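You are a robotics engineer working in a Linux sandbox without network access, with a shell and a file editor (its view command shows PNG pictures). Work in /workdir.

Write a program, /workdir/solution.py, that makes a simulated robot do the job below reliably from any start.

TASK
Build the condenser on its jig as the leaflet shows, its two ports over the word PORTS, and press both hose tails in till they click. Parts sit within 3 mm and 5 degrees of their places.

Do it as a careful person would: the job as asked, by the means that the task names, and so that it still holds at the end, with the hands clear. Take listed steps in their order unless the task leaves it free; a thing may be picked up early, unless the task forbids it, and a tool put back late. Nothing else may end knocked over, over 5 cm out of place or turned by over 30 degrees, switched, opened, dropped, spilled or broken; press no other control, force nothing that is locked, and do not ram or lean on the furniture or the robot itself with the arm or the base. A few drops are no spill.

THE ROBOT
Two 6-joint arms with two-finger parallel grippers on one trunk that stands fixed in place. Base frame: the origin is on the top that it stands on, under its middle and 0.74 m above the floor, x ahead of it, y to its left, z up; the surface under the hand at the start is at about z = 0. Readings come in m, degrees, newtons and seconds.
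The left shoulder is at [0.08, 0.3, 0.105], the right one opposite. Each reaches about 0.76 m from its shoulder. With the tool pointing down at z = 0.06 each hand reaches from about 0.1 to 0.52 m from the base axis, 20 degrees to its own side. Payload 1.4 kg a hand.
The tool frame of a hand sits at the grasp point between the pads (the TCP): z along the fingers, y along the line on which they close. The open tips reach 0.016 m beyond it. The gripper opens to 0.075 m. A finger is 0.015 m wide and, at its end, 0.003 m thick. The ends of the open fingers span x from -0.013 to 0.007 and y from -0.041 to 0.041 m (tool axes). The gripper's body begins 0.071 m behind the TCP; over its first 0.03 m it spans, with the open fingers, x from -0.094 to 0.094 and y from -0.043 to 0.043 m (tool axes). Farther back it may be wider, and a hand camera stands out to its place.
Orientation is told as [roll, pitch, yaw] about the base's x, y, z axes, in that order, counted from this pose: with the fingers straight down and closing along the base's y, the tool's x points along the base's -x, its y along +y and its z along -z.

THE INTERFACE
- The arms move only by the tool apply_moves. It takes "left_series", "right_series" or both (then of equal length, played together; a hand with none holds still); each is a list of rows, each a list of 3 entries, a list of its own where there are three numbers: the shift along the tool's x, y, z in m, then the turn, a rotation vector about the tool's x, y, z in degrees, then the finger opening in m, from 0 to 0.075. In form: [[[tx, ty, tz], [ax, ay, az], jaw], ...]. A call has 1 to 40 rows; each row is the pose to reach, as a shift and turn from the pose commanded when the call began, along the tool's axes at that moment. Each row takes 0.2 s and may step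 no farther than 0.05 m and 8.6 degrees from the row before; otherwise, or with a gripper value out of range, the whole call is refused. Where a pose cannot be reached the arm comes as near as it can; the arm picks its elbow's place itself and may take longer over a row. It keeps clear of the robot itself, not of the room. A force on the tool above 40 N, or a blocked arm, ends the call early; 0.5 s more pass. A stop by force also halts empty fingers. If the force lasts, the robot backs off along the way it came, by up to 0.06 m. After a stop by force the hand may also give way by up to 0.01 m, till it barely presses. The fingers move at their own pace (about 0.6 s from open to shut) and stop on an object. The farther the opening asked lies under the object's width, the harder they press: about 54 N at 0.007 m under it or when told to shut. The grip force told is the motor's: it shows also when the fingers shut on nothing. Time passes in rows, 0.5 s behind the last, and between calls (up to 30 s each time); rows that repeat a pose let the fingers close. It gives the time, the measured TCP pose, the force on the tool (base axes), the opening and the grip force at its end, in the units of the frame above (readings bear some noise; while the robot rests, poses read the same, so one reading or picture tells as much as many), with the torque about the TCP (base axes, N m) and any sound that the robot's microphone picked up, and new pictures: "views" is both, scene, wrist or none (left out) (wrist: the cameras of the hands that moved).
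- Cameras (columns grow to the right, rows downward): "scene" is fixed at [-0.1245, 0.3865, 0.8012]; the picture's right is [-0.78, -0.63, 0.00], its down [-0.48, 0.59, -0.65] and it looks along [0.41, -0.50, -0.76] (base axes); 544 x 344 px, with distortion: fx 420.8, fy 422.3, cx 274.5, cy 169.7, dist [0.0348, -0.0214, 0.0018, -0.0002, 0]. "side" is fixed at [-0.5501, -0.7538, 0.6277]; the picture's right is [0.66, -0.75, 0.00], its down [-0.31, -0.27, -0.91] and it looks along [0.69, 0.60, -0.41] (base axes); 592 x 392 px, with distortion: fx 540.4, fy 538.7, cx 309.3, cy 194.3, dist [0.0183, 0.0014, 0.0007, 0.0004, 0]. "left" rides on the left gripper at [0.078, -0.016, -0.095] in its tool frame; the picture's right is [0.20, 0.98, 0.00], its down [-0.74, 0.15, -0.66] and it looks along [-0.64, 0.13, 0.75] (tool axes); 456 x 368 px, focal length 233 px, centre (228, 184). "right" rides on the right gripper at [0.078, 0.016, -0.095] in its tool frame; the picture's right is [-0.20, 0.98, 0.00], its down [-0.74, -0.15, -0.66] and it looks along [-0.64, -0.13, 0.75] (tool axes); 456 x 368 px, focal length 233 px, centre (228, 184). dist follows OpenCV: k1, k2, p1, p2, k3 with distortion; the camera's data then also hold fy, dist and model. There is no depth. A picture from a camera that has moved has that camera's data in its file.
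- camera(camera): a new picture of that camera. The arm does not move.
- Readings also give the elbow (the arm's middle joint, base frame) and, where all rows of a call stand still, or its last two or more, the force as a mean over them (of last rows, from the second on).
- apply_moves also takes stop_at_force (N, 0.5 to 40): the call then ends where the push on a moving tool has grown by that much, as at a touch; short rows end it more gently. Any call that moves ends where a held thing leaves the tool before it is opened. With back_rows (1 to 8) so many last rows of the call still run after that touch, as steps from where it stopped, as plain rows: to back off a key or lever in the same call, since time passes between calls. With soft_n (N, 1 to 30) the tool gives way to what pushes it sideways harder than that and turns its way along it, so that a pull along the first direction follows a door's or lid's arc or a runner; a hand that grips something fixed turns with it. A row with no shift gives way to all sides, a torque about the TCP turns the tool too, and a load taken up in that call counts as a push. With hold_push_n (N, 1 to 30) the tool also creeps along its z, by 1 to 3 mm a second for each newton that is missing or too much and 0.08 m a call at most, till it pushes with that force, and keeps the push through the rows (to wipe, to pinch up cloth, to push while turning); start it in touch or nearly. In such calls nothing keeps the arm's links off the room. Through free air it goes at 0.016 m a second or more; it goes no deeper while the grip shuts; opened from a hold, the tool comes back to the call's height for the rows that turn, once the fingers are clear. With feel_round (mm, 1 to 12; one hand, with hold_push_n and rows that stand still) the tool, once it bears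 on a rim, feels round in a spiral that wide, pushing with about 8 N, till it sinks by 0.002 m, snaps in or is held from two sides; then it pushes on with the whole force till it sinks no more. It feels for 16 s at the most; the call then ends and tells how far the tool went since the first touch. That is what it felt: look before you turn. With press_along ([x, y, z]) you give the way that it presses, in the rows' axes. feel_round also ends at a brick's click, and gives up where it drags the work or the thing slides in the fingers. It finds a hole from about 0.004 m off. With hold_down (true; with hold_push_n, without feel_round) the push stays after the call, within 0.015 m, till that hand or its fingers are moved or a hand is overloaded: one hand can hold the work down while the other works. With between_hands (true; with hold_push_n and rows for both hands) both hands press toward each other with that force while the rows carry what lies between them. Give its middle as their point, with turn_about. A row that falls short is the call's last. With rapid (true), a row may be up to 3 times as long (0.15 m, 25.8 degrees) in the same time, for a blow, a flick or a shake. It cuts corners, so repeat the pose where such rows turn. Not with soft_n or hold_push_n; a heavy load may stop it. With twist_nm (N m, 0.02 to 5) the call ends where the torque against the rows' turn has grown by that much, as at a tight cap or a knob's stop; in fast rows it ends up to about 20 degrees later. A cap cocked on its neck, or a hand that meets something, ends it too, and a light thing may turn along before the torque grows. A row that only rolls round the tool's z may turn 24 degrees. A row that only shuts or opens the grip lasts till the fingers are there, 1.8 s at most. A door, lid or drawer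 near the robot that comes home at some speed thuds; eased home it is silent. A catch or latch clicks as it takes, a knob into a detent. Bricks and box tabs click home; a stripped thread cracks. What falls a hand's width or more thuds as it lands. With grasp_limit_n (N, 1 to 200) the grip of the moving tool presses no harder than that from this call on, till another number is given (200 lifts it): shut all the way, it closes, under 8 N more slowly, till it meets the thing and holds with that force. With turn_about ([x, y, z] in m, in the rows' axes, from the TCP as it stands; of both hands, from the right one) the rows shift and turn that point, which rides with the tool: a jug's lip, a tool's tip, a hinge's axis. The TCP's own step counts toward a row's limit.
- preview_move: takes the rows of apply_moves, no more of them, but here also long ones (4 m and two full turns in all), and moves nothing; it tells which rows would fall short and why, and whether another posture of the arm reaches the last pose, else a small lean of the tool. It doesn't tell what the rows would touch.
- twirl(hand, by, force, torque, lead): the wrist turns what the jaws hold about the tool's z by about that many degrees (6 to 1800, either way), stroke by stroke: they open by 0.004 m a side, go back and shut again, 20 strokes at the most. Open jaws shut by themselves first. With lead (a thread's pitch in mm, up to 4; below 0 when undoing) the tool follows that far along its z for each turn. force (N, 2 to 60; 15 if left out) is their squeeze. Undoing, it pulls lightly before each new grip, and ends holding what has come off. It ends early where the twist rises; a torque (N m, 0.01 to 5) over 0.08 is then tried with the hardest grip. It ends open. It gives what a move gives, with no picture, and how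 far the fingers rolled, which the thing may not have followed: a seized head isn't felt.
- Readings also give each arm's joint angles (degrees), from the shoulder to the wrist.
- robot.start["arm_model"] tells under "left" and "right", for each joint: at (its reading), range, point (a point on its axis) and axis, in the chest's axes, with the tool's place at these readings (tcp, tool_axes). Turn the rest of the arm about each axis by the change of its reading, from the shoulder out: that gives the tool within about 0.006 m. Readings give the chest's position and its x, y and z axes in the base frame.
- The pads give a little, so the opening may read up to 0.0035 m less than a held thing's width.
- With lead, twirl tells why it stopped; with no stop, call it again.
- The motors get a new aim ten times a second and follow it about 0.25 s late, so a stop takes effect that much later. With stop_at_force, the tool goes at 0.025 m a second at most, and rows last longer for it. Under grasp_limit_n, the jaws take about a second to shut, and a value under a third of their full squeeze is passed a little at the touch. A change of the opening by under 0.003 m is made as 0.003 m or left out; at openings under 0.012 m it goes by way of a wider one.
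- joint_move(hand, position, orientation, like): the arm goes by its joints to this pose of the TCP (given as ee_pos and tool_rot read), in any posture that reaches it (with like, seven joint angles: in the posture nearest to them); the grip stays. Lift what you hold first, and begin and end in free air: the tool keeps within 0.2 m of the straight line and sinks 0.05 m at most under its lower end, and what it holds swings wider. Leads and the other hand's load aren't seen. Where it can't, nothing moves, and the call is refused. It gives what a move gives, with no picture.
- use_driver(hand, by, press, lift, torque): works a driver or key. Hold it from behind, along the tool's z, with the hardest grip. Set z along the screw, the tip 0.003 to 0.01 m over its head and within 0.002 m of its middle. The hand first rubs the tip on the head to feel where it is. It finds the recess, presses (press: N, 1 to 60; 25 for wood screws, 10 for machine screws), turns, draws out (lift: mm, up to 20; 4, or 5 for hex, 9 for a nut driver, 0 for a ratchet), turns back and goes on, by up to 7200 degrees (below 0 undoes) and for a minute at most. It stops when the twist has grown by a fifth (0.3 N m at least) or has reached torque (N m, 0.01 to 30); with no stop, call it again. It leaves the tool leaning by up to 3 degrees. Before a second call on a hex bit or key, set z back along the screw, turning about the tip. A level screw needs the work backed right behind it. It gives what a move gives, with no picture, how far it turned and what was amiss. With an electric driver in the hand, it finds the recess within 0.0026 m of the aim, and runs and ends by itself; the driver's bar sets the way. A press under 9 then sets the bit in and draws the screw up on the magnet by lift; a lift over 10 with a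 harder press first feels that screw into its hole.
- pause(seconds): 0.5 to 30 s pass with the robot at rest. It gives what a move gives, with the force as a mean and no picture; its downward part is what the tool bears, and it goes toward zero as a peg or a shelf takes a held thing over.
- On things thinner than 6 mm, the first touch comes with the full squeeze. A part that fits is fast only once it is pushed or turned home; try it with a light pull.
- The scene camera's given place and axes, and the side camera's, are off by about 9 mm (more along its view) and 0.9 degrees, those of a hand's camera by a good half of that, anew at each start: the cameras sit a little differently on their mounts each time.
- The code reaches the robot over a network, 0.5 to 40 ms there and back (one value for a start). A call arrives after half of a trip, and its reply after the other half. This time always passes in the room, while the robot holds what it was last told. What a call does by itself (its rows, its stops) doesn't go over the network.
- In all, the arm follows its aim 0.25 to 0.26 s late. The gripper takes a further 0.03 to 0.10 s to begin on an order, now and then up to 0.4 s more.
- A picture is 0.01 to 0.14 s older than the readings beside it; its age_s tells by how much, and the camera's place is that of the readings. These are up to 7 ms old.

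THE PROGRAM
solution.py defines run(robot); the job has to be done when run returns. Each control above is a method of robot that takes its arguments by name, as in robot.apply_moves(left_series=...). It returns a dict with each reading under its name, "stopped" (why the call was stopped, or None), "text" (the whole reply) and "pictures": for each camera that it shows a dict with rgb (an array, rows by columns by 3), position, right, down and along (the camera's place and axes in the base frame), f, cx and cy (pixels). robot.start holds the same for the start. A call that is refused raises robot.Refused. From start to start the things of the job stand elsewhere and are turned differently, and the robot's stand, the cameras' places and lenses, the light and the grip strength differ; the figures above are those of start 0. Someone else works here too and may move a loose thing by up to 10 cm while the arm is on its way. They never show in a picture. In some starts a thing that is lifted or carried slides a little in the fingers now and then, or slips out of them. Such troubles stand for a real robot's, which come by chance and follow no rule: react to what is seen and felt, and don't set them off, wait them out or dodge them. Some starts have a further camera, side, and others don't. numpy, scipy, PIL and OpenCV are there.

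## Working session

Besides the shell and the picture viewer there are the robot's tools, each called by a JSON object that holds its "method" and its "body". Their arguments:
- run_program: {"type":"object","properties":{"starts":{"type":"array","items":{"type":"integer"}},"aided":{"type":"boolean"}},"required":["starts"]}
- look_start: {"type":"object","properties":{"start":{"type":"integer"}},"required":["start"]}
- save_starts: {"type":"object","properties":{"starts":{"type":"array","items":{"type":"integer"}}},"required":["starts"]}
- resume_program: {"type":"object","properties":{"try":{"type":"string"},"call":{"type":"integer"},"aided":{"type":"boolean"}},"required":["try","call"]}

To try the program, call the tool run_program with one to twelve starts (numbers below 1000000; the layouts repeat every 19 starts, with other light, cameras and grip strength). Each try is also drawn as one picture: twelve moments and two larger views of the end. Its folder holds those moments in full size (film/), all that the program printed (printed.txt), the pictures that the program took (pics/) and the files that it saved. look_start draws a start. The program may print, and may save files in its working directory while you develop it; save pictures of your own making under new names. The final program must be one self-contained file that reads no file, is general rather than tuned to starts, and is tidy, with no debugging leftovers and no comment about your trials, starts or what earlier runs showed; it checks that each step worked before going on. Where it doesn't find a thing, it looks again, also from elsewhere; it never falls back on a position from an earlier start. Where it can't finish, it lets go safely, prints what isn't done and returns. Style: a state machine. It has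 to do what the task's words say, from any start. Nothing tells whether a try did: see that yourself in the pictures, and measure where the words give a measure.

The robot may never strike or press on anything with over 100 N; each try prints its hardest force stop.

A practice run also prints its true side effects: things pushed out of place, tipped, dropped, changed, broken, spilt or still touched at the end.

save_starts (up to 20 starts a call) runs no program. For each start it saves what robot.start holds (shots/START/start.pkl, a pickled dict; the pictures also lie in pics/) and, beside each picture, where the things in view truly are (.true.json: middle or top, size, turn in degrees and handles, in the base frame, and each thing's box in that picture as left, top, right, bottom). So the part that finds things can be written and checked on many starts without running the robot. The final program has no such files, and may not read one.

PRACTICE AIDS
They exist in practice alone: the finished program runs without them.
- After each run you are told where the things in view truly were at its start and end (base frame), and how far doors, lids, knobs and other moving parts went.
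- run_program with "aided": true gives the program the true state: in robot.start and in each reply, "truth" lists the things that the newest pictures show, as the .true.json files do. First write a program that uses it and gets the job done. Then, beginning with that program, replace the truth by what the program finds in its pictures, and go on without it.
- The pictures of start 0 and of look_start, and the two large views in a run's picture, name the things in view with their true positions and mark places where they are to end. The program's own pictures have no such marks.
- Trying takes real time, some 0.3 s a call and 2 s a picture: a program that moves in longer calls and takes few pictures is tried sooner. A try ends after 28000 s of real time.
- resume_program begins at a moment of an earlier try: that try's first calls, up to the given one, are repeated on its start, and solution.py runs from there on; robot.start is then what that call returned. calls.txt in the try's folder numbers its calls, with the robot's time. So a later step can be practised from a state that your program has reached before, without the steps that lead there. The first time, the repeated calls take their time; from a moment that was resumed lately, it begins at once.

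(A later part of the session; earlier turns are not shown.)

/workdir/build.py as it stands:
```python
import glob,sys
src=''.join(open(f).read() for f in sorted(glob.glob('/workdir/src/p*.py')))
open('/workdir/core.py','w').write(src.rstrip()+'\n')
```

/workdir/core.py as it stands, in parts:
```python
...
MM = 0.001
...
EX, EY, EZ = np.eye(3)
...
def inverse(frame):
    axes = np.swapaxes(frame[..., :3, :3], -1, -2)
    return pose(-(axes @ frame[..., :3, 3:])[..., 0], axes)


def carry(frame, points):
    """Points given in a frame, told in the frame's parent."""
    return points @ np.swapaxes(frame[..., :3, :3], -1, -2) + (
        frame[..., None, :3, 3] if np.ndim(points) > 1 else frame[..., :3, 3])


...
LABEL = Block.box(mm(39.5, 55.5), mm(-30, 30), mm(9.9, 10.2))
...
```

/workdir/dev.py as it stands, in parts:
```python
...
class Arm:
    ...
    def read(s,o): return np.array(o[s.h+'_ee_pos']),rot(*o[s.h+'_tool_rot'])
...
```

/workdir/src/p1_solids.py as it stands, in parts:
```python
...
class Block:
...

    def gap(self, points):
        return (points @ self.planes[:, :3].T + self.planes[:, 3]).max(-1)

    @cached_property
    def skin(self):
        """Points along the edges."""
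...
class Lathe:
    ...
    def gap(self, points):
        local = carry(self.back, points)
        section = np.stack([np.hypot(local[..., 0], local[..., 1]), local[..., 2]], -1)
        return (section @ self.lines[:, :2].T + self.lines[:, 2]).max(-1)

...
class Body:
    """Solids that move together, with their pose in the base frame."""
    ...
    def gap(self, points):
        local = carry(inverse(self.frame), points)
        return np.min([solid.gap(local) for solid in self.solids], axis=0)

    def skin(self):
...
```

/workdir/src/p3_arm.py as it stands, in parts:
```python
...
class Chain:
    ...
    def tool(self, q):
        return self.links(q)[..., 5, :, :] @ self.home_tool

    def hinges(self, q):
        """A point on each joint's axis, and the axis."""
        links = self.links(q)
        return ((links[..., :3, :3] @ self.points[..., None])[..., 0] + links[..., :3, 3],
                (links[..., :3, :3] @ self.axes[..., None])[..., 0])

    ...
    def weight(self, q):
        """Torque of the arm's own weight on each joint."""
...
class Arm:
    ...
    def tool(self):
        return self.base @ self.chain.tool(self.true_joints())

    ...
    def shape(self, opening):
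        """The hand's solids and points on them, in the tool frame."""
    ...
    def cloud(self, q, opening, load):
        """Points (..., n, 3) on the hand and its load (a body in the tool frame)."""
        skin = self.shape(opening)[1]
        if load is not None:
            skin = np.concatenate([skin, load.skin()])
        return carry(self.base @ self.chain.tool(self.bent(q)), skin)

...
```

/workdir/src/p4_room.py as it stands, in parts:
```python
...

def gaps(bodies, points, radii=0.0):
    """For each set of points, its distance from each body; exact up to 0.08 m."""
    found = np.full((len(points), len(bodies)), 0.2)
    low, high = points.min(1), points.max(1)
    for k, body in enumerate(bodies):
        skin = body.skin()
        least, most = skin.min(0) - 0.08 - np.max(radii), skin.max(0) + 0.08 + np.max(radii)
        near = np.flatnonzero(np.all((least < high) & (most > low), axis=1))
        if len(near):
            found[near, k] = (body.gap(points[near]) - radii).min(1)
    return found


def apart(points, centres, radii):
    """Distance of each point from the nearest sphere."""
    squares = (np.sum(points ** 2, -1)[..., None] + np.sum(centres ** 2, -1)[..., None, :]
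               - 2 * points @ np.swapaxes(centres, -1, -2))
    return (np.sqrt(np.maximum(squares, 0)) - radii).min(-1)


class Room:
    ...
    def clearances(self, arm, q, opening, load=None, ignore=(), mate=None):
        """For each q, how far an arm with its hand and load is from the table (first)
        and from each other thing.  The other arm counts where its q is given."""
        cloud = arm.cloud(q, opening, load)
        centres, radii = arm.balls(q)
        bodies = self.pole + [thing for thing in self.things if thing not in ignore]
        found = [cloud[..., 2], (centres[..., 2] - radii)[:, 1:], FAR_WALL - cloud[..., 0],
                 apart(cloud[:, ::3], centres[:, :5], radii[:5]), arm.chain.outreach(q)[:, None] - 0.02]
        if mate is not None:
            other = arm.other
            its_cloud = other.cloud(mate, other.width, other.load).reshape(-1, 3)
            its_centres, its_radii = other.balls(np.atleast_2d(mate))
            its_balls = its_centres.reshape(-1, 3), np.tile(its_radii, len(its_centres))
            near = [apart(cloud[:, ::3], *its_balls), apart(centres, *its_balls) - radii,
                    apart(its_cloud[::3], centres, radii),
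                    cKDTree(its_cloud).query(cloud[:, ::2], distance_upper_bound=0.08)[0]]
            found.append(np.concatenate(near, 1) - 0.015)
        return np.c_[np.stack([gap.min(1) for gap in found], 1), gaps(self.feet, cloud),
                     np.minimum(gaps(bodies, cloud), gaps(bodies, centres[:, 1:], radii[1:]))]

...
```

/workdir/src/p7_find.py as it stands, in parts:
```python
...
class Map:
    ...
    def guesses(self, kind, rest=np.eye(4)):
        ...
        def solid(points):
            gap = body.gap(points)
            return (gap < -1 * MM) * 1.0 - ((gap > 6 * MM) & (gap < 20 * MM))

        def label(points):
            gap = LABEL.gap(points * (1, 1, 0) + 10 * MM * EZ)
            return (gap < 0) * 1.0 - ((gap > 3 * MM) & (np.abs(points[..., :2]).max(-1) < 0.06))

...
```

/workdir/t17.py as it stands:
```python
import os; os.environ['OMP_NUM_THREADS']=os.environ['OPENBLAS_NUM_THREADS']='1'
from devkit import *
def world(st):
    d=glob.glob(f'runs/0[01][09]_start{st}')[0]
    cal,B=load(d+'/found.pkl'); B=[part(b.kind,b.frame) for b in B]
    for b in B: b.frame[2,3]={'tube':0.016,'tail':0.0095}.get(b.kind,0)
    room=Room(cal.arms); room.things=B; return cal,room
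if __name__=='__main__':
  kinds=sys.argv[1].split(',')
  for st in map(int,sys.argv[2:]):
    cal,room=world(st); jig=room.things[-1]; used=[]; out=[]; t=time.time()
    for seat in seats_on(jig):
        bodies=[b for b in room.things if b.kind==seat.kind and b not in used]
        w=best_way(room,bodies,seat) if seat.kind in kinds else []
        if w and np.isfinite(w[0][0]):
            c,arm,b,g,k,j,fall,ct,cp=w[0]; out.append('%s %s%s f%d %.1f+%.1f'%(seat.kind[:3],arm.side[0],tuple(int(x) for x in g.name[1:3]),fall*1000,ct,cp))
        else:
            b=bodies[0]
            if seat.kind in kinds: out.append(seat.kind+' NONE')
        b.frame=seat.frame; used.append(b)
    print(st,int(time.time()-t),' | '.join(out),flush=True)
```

```bash
cd /workdir && python3 - <<'E'
s=open('src/p1_solids.py').read()
s=s.replace('''    def gap(self, points):
        return (points @ self.planes[:, :3].T + self.planes[:, 3]).max(-1)
''','''    def gap(self, columns):
        """About how far outside it points lie; they come as columns."""
        return (self.planes[:, :3] @ columns + self.planes[:, 3:]).max(0)
''')
s=s.replace('''    def gap(self, points):
        local = carry(self.back, points)
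        section = np.stack([np.hypot(local[..., 0], local[..., 1]), local[..., 2]], -1)
        return (section @ self.lines[:, :2].T + self.lines[:, 2]).max(-1)
''','''    def gap(self, columns):
        x, y, z = self.back[:3, :3] @ columns + self.back[:3, 3:]
        return (self.lines[:, :2] @ [np.sqrt(x * x + y * y), z] + self.lines[:, 2:]).max(0)
''')
s=s.replace('''        local = carry(inverse(self.frame), points)
        return np.min([solid.gap(local) for solid in self.solids], axis=0)
''','''        columns = self.frame[:3, :3].T @ (points - self.place).reshape(-1, 3).T
        return np.min([solid.gap(columns) for solid in self.solids], axis=0).reshape(points.shape[:-1])
''')
open('src/p1_solids.py','w').write(s)
s=open('src/p7_find.py').read()
s=s.replace("gap = LABEL.gap(points * (1, 1, 0) + 10 * MM * EZ)","gap = Body(\"label\", [LABEL]).gap(points * (1, 1, 0) + 10 * MM * EZ)")
open('src/p7_find.py','w').write(s)
s=open('src/p4_room.py').read()
a=s.index('def gaps('); b=s.index('def apart(')
s=s[:a]+'''def gaps(bodies, points):
    """For each cloud of points, its distance from each body; rough where that is large."""
    found = np.stack([body.gap(points[:, ::23]).min(1) for body in bodies], 1)
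    for k, body in enumerate(bodies):
        near = found[:, k] < 0.07
        if near.any():
            found[near, k] = body.gap(points[near]).min(1)
    return found


'''+s[b:]
s=s.replace("np.minimum(gaps(bodies, cloud), gaps(bodies, centres[:, 1:], radii[1:]))]","np.minimum(gaps(bodies, cloud), np.transpose(by_arm))]")
s=s.replace("        return np.c_[np.stack([gap.min(1)","        by_arm = [(body.gap(centres) - radii)[:, 1:].min(1) for body in bodies]\n        return np.c_[np.stack([gap.min(1)")
s=s.replace("apart(cloud[:, ::3], centres[:, :5], radii[:5])","apart(cloud[:, ::7], centres[:, :5], radii[:5])")
s=s.replace('''    squares = (np.sum(points ** 2, -1)[..., None] + np.sum(centres ** 2, -1)[..., None, :]
               - 2 * points @ np.swapaxes(centres, -1, -2))
    return (np.sqrt(np.maximum(squares, 0)) - radii).min(-1)''','''    squares = (np.sum(points ** 2, -1)[..., None, :] + np.sum(centres ** 2, -1)[..., None]
               - 2 * centres @ np.swapaxes(points, -1, -2))
    return (np.sqrt(np.maximum(squares, 0)) - radii[:, None]).min(-2)''')
open('src/p4_room.py','w').write(s)
E
python3 build.py; python3 -m cProfile -s tottime t17.py tube,collar,jacket,tail,cone 0 | head -22 | cut -c1-200; python3 -c "
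from t17 import *
cal,room=world(0); a=cal.arms[0]; print(len(a.shape(0.04)[1]),np.degrees(a.chain.limits).T)"
```

```text
0 18 tub r(110, 25) f0 0.4+0.0 | tub r(110, 25) f0 0.4+0.5 | tub r(110, 35) f18 0.4+1.6 | tub r(110, 35) f24 0.3+2.7 | col l(22, -33) f12 1.0+3.1 | jac r(80, 40) f0 0.4+0.8 | tai r(7, -55) f0 2.1+2.2 
         4122931 function calls (4106397 primitive calls) in 19.011 seconds

   Ordered by: internal time

   ncalls  tottime  percall  cumtime  percall filename:lineno(function)
    50546    3.766    0.000    4.179    0.000 core.py:195(gap)
    32862    2.105    0.000    7.740    0.000 core.py:268(gap)
   222483    1.637    0.000    1.637    0.000 {method 'reduce' of 'numpy.ufunc' objects}
    11882    0.895    0.000    0.951    0.000 core.py:61(carry)
    12426    0.786    0.000    1.514    0.000 core.py:371(links)
     1908    0.713    0.000    7.712    0.004 core.py:619(gaps)
    15037    0.616    0.000    0.773    0.000 core.py:142(gap)
    20271    0.574    0.000    0.633    0.000 core.py:39(turn)
    16302    0.547    0.000    1.525    0.000 numeric.py:1556(cross)
     1920    0.485    0.000    2.462    0.001 core.py:388(solve)
   109816    0.388    0.000    0.582    0.000 numeric.py:1420(normalize_axis_tuple)
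     3828    0.308    0.000    2.615    0.001 core.py:422(weight)
    54908    0.271    0.000    0.978    0.000 numeric.py:1482(moveaxis)
      954    0.261    0.000    0.369    0.000 core.py:629(apart)
    20806    0.251    0.000    0.502    0.000 core.py:45(pose)
     1566    0.215    0.000   16.191    0.010 core.py:1291(strain)
887 [[-148.  -88.    2.  -88.    2. -118.]
 [ 173.  118.  175.   88.  178.  118.]]
```

```bash
cd /workdir && python3 t17.py tube,collar,jacket,tail,cone 0 1 2 3 4 5 6 7 8 9 > v/o1.txt 2>&1 & cd /workdir && python3 t17.py tube,collar,jacket,tail,cone 10 11 12 13 14 15 16 17 18 > v/o2.txt 2>&1; wait; cat v/o1.txt v/o2.txt | sed 's/110, //g; s/, /,/g; s/ f0//g'
```

```text
0 14 tub r(25) 0.4+0.0 | tub r(25) 0.4+0.5 | tub r(35) f18 0.4+1.6 | tub r(35) f24 0.3+2.7 | col l(22,-33) f12 1.0+3.1 | jac r(80,40) 0.4+0.8 | tai r(7,-55) 2.1+2.2 | tail NONE | col r(22,-33) 1.7+2.3 | con r(64,30) 0.4+0.0
1 8 tub r(25) 0.4+0.0 | tub r(25) 0.4+0.4 | tub r(25) f6 0.4+1.4 | tub r(45) f24 0.3+2.8 | col l(22,-33) f12 1.0+2.8 | jac r(80,40) 0.4+0.8 | tai r(25,-65) 2.3+0.3 | tail NONE | col l(22,-33) 1.1+2.3 | con r(64,30) 0.4+0.1
2 10 tub l(35) 0.4+0.0 | tub r(35) 0.4+0.5 | tub r(45) f18 0.4+1.6 | tub r(45) f24 0.3+2.8 | col l(22,-33) f12 1.0+2.4 | jac r(80,40) 0.4+0.8 | tai r(25,-48) 2.3+0.1 | tai r(7,-78) 2.0+1.1 | col r(22,-33) 1.3+1.7 | con l(64,40) 0.4+0.0
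3 8 tub r(35) 0.4+0.0 | tub r(35) 0.4+0.5 | tub r(35) f18 0.5+1.6 | tub r(45) f30 0.3+3.0 | col r(22,-33) f12 1.1+2.5 | jac r(80,40) 0.4+0.8 | tai r(25,-48) 2.2+0.1 | tail NONE | col r(22,-33) 1.4+1.7 | con r(64,30) 0.4+0.0
4 9 tub l(35) 0.4+0.0 | tub r(45) 0.4+0.6 | tub r(45) f18 0.4+1.6 | tub r(55) f24 0.3+2.5 | col r(22,-33) f6 1.4+2.8 | jac r(80,40) 0.4+0.8 | tai r(25,-65) 2.2+0.4 | tail NONE | col r(22,-33) 1.8+1.7 | con r(64,30) 0.4+0.0
5 9 tub l(35) 0.4+0.0 | tub r(35) 0.6+0.5 | tub r(45) f18 0.4+1.6 | tub r(45) f24 0.3+2.8 | col r(22,-33) f12 1.3+2.1 | jac r(80,40) 0.4+0.8 | tai r(7,-78) 2.1+1.3 | tai r(7,-78) 2.0+1.0 | col r(22,-33) 1.2+2.0 | con r(64,30) 0.4+0.0
6 9 tub r(35) 0.3+0.0 | tub r(45) 0.3+0.6 | tub r(45) f18 0.3+1.7 | tub r(55) f30 0.3+2.7 | col r(22,-33) f12 1.1+2.8 | jac r(80,40) 0.4+0.8 | tai r(25,-48) 2.3+0.1 | tai r(7,-65) 2.0+0.8 | col r(22,-33) 1.2+1.8 | con r(64,30) 0.4+0.1
7 8 tub l(35) 0.4+0.0 | tub r(35) 0.4+0.5 | tub r(45) f18 0.4+1.6 | tub r(55) f24 0.3+2.5 | col r(22,-33) f12 1.1+2.4 | jac r(80,40) 0.4+0.8 | tai r(25,-65) 2.3+0.3 | tail NONE | col l(22,-33) 1.1+3.7 | con r(64,30) 0.4+0.0
8 10 tub l(35) 0.3+0.0 | tub r(35) 0.5+0.5 | tub r(35) f18 0.5+1.6 | tub r(35) f24 0.4+2.9 | col r(22,-33) f6 1.0+2.6 | jac r(80,40) 0.4+0.8 | tai r(7,-65) 2.1+1.1 | tai r(7,-78) 3.8+1.0 | col r(20,20) 1.7+1.6 | con r(64,30) 0.4+0.0
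9 8 tub r(35) 0.4+0.0 | tub r(45) 0.3+0.6 | tub r(55) f18 0.3+1.7 | tub r(55) f24 0.3+2.5 | col r(22,-33) f18 1.1+2.8 | jac r(80,40) 0.4+0.8 | tai r(7,-65) 2.0+0.9 | tai r(7,-78) 1.9+1.0 | col r(20,20) 1.7+1.6 | con r(64,30) 0.4+0.1
10 15 tub l(25) 0.4+0.0 | tub r(25) 0.4+0.4 | tub r(25) f6 0.9+1.3 | tub r(35) f24 0.3+2.7 | col l(22,-33) f12 1.0+2.3 | jac r(80,40) 0.4+0.8 | tai l(25,-65) 2.2+0.1 | tai r(25,-55) 2.2+0.0 | col r(20,20) 1.8+1.6 | con r(64,30) 0.4+0.0
11 9 tub l(25) 0.4+0.1 | tub r(35) 0.3+0.5 | tub l(-25) 0.5+2.0 | tub r(45) f24 0.3+2.6 | col r(22,-33) f12 2.0+2.7 | jac r(80,40) 0.4+0.8 | tai r(25,-65) 2.2+0.2 | tai r(7,-78) 3.2+1.0 | col l(20,20) 1.7+1.7 | con r(64,30) 0.4+0.0
12 11 tub l(25) 0.4+0.0 | tub r(35) 0.4+0.5 | tub r(35) f18 0.4+1.6 | tub r(35) f24 0.3+2.7 | col l(22,-33) f12 1.0+2.3 | jac r(80,40) 0.4+0.8 | tai l(25,-55) 2.2+0.2 | tai l(7,-78) 2.1+1.0 | col r(20,20) 1.7+1.6 | con r(64,30) 0.4+0.0
13 8 tub r(25) 0.4+0.0 | tub r(35) 0.3+0.5 | tub r(45) f18 0.3+1.6 | tub r(55) f30 0.3+2.4 | col l(22,-33) f12 1.1+2.3 | jac r(80,40) 0.4+0.8 | tai r(25,-48) 2.2+0.1 | tai r(7,-78) 3.2+1.3 | col l(22,-33) 1.1+1.5 | con r(64,30) 0.4+0.0
14 11 tub l(35) 0.3+0.0 | tub r(35) 0.6+0.5 | tub r(35) f18 0.6+1.6 | tub r(45) f24 0.3+2.8 | col r(22,-33) f12 1.1+2.3 | jac r(80,40) 0.4+0.8 | tai l(25,-48) 2.3+0.0 | tail NONE | col r(22,-33) 1.0+1.7 | con r(64,30) 0.4+0.0
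15 10 tub r(25) 0.4+0.0 | tub r(25) 0.5+0.4 | tub r(35) f18 0.4+1.6 | tub r(45) f30 0.3+3.0 | col r(22,-33) f6 1.7+3.7 | jac r(80,40) 0.4+0.8 | tai r(7,-65) 2.0+2.6 | tail NONE | col l(20,35) 1.5+1.7 | con r(64,30) 0.4+0.1
16 12 tub l(25) 0.4+0.0 | tub l(25) 0.4+0.8 | tub r(45) f18 0.4+1.6 | tub r(45) f24 0.3+2.6 | col l(22,-33) f12 1.2+2.7 | jac r(80,40) 0.4+0.8 | tai l(25,-48) 2.2+0.1 | tai r(25,-55) 2.2+0.0 | col r(20,20) 1.8+1.7 | con r(64,30) 0.4+0.0
17 10 tub l(25) 0.4+0.0 | tub r(45) 0.3+0.6 | tub l(-25) 0.4+2.3 | tub r(55) f30 0.3+2.4 | col l(22,-33) f12 1.0+2.7 | jac r(80,40) 0.4+0.8 | tai r(7,-78) 2.0+1.7 | tai r(7,-78) 2.8+1.2 | col l(22,-33) 1.0+1.7 | con r(64,30) 0.4+0.1
18 11 tub l(25) 0.4+0.0 | tub l(25) 0.4+0.8 | tub l(-25) 0.4+2.1 | tub r(45) f24 0.3+2.6 | col l(22,-33) f12 1.0+2.5 | jac r(80,40) 0.4+0.8 | tai r(25,-65) 2.2+0.2 | tai r(7,-78) 1.9+1.0 | col l(22,-33) 1.6+3.0 | con l(64,30) 0.4+0.0
```

```bash
cd /workdir && python3 - <<'E'
from t17 import *
SURVEY=np.array([[46,28,47,73,76,-57],[23,14,88,82,134,-103],[39,-3,112,14,84,-97],[-7,-50,128,60,67,-95],[-30,-30,115,81,84,-104],[-40,-13,102,83,71,-85],[-33,-14,110,82,114,-85],[-18,17,63,81,78,-73],[49,-47,116,75,79,3],[30,-15,127,10,136,102],[97,-47,118,80,108,105],[29,31,44,82,45,111]])*DEG
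for st in (0,4,11,14):
    cal,room=world(st)
    for k,a in enumerate(cal.arms):
        V=cal.views[12*k:12*k+12]; d=np.array([v.q for v in V])-SURVEY; s=np.sign(np.diff(SURVEY,axis=0,prepend=[np.array([0,-3,83,70,90,0])*DEG]))
        X=[np.linalg.lstsq(np.c_[np.ones(12),s[:,j]],d[:,j],rcond=None) for j in range(6)]
        o=np.array([inverse(a.chain.tool(g))@a.chain.tool(v.q) for g,v in zip(SURVEY,V)])
        print(st,a.side,'bias',np.degrees([x[0][0] for x in X]),'fric',np.degrees([x[0][1] for x in X]),'res',np.degrees([np.sqrt(x[1][0]/10) for x in X]),o[:,:3,3].mean(0)*1000)
E
```

```text
0 right bias [ 0.04 -0.08 -0.17  0.22 -0.04  0.06] fric [-0.03 -0.28 -0.4  -0.33 -0.31 -0.26] res [0.39 0.38 0.44 0.3  0.41 0.29] [ 1.05 -0.25 -1.16]
0 left bias [ 0.07 -0.05 -0.09  0.17 -0.    0.03] fric [-0.17 -0.35 -0.59 -0.36 -0.42 -0.19] res [0.43 0.41 0.42 0.38 0.29 0.52] [ 1.04  1.11 -1.03]
4 right bias [ 0.07 -0.12 -0.05  0.18 -0.05  0.06] fric [-0.24 -0.21 -0.31 -0.33 -0.43 -0.23] res [0.16 0.42 0.5  0.42 0.17 0.22] [ 0.64 -0.53 -1.07]
4 left bias [ 0.1  -0.16  0.03 -0.12  0.16 -0.1 ] fric [-0.18 -0.23 -0.38 -0.15 -0.39 -0.1 ] res [0.23 0.33 0.25 0.29 0.25 0.2 ] [ 0.55  1.5  -0.68]
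11 right bias [ 0.11 -0.31  0.18 -0.05  0.02  0.01] fric [-0.1  -0.24 -0.44 -0.29 -0.45 -0.23] res [0.39 0.33 0.32 0.3  0.33 0.32] [ 0.84 -0.56 -0.82]
11 left bias [-0.01 -0.18 -0.03  0.05 -0.07 -0.05] fric [-0.23 -0.22 -0.47 -0.23 -0.5  -0.2 ] res [0.29 0.31 0.41 0.48 0.3  0.42] [ 0.34  1.06 -0.76]
14 right bias [-0.06 -0.13 -0.06  0.07 -0.01 -0.03] fric [-0.12 -0.25 -0.5  -0.28 -0.43 -0.24] res [0.27 0.4  0.3  0.32 0.36 0.23] [ 0.79 -0.91 -1.08]
14 left bias [-0.07 -0.26  0.14 -0.11  0.02 -0.16] fric [-0.21 -0.29 -0.5  -0.2  -0.47 -0.29] res [0.18 0.37 0.19 0.44 0.33 0.37] [ 0.5   1.33 -1.01]
```

```bash
cd /workdir && python3 - <<'E'
from t17 import *
SURVEY=np.array([[46,28,47,73,76,-57],[23,14,88,82,134,-103],[39,-3,112,14,84,-97],[-7,-50,128,60,67,-95],[-30,-30,115,81,84,-104],[-40,-13,102,83,71,-85],[-33,-14,110,82,114,-85],[-18,17,63,81,78,-73],[49,-47,116,75,79,3],[30,-15,127,10,136,102],[97,-47,118,80,108,105],[29,31,44,82,45,111]])*DEG
for st in (0,4,11,14):
    cal,room=world(st)
    for k,a in enumerate(cal.arms):
        V=cal.views[12*k:12*k+12]; d=np.array([v.q for v in V])-SURVEY; s=np.sign(np.diff(SURVEY,axis=0,prepend=[np.array([0,-3,83,70,90,0])*DEG]))
        A=[]
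        for g,sg in zip(SURVEY,s):
            p,ax=a.chain.hinges(g); J=np.c_[np.cross(ax,a.chain.home_tool[:3,3]-p),ax].T
            A.append(np.c_[np.linalg.inv(J),np.diag(sg),np.diag(a.chain.weight(g))[:,1:5]])
        A=np.concatenate(A); x=np.linalg.lstsq(A,d.ravel(),rcond=None)[0]; r=(d.ravel()-A@x).reshape(12,6)
        print(st,a.side,x[:3]*1000,np.degrees(x[3:6]),'fric',np.degrees(x[6:12]),'w',np.degrees(x[12:]),'res',np.degrees(r.std(0)))
    print(np.degrees(d*s).T)
E
```

```text
0 right [ 0.16 -0.04  2.74] [ 0.04 -0.23 -0.02] fric [-0.14 -0.28 -0.55 -0.39 -0.11 -0.28] w [-0.02  0.07 -0.13  1.22] res [0.29 0.31 0.35 0.26 0.25 0.18]
0 left [-0.65 -0.08  0.5 ] [ 0.01 -0.02 -0.09] fric [-0.28 -0.33 -0.58 -0.36 -0.36 -0.21] w [-0.   -0.02  0.02  0.39] res [0.31 0.34 0.35 0.38 0.25 0.41]
[[-0.31 -0.14 -0.55 -0.44 -0.24 -0.06 -0.17 -0.12 -0.49 -0.19  1.04 -0.31]
 [-0.8  -0.87  0.36 -0.34 -0.05 -0.16  0.   -0.21 -0.36 -0.2  -0.57 -1.01]
 [-0.97 -1.16 -0.7  -0.18 -0.41 -0.34 -0.78 -0.2  -0.78 -0.45  0.12 -1.21]
 [-0.19  0.22 -0.82 -1.06 -0.3   0.08 -0.13 -0.28 -0.82 -0.6   0.02 -0.07]
 [-0.31 -0.59  0.15 -0.5  -0.08 -0.35 -0.56 -0.38 -0.48 -0.4  -0.96 -0.56]
 [-0.54 -0.19 -0.38  0.42 -0.1  -0.92 -0.   -0.15 -0.66 -0.48  0.83  0.2 ]]
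4 right [0.2  0.78 2.32] [ 0.11 -0.06  0.05] fric [-0.24 -0.16 -0.51 -0.4  -0.36 -0.24] w [-0.07  0.13 -0.27  0.41] res [0.14 0.29 0.35 0.3  0.15 0.2 ]
4 left [0.68 0.1  0.46] [ 0.1  -0.25 -0.07] fric [-0.23 -0.2  -0.39 -0.18 -0.29 -0.11] w [-0.02 -0.01  0.08  0.72] res [0.2  0.3  0.21 0.26 0.17 0.16]
[[-0.25 -0.24 -0.09 -0.57  0.21 -0.42 -0.22  0.01 -0.18 -0.23  0.23 -0.41]
 [-0.66 -0.75  0.49 -0.22 -0.4  -0.42  0.3  -0.34 -0.08 -0.19 -0.17 -0.33]
 [-0.63 -0.35 -0.32 -0.61 -0.53 -0.66 -0.18 -0.13 -0.22 -0.43 -0.6   0.1 ]
 [-0.36  0.   -0.23 -0.39 -0.36 -0.51  0.53  0.15 -0.28 -0.35 -0.31  0.04]
 [-0.49 -0.39 -0.62 -0.61 -0.47 -0.47 -0.41 -0.65  0.39 -0.3  -0.29 -0.74]
 [-0.23 -0.15 -0.19 -0.37  0.25 -0.14 -0.   -0.11 -0.16 -0.4   0.17 -0.26]]
11 right [0.4  0.25 1.72] [ 0.05 -0.37  0.01] fric [-0.25 -0.18 -0.46 -0.34 -0.26 -0.28] w [-0.03  0.03  0.07  1.12] res [0.12 0.27 0.28 0.23 0.21 0.13]
11 left [ 1.65 -0.3   1.  ] [-0.05 -0.33  0.01] fric [-0.18 -0.2  -0.52 -0.22 -0.33 -0.16] w [-0.04  0.01  0.33  0.97] res [0.26 0.29 0.26 0.32 0.26 0.36]
[[-0.27 -0.21 -0.14 -0.74  0.42 -0.49 -0.21 -0.16 -0.13 -0.1  -0.49 -0.23]
 [-0.88 -0.56  0.34 -0.17 -0.51 -0.47 -0.   -0.18 -0.02 -0.4   0.19  0.04]
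 [-0.72 -0.66 -0.81 -0.1  -0.88 -0.73 -0.84 -0.06 -0.19 -0.36 -0.64  0.36]
 [ 0.08  0.15 -0.96 -0.87 -0.32 -0.42  0.26  0.1  -0.27 -0.51 -0.44  0.6 ]
 [-0.28 -0.9  -0.52 -0.66 -0.8  -0.62 -0.7  -0.52 -0.02 -0.47  0.09 -0.5 ]
 [-0.42 -0.31 -0.45  0.79  0.18 -0.51 -0.   -0.08 -0.61 -0.56 -0.51 -0.03]]
14 right [ 0.34 -0.38  1.1 ] [ 0.04 -0.12 -0.13] fric [-0.13 -0.2  -0.56 -0.3  -0.28 -0.28] w [-0.04  0.03  0.02  1.01] res [0.24 0.35 0.2  0.26 0.25 0.21]
14 left [0.4  0.61 0.14] [ 0.06 -0.15 -0.04] fric [-0.28 -0.23 -0.47 -0.21 -0.31 -0.3 ] w [-0.04 -0.01  0.12  1.06] res [0.13 0.3  0.17 0.4  0.21 0.25]
[[-0.13 -0.24 -0.25  0.14  0.09 -0.41 -0.33 -0.26 -0.53 -0.21 -0.17 -0.25]
 [-0.88 -0.48  0.64 -0.35 -0.2  -0.41  0.35 -0.57 -0.36 -0.4   0.01 -0.8 ]
 [-0.94  0.01 -0.48 -0.44 -0.53 -0.47 -0.44 -0.74 -0.54 -0.25 -0.6  -0.53]
 [-0.45 -0.09 -0.96 -0.43 -0.33 -0.31  0.42  0.68 -0.52 -0.06 -0.52 -0.08]
 [-0.65 -0.61 -0.19 -0.19 -0.61 -0.76 -0.81 -0.58  0.3  -0.53 -0.4  -0.62]
 [-0.57 -0.17 -0.54 -0.76  0.21 -0.2  -0.   -0.43 -0.7  -0.84  0.27 -0.25]]
```

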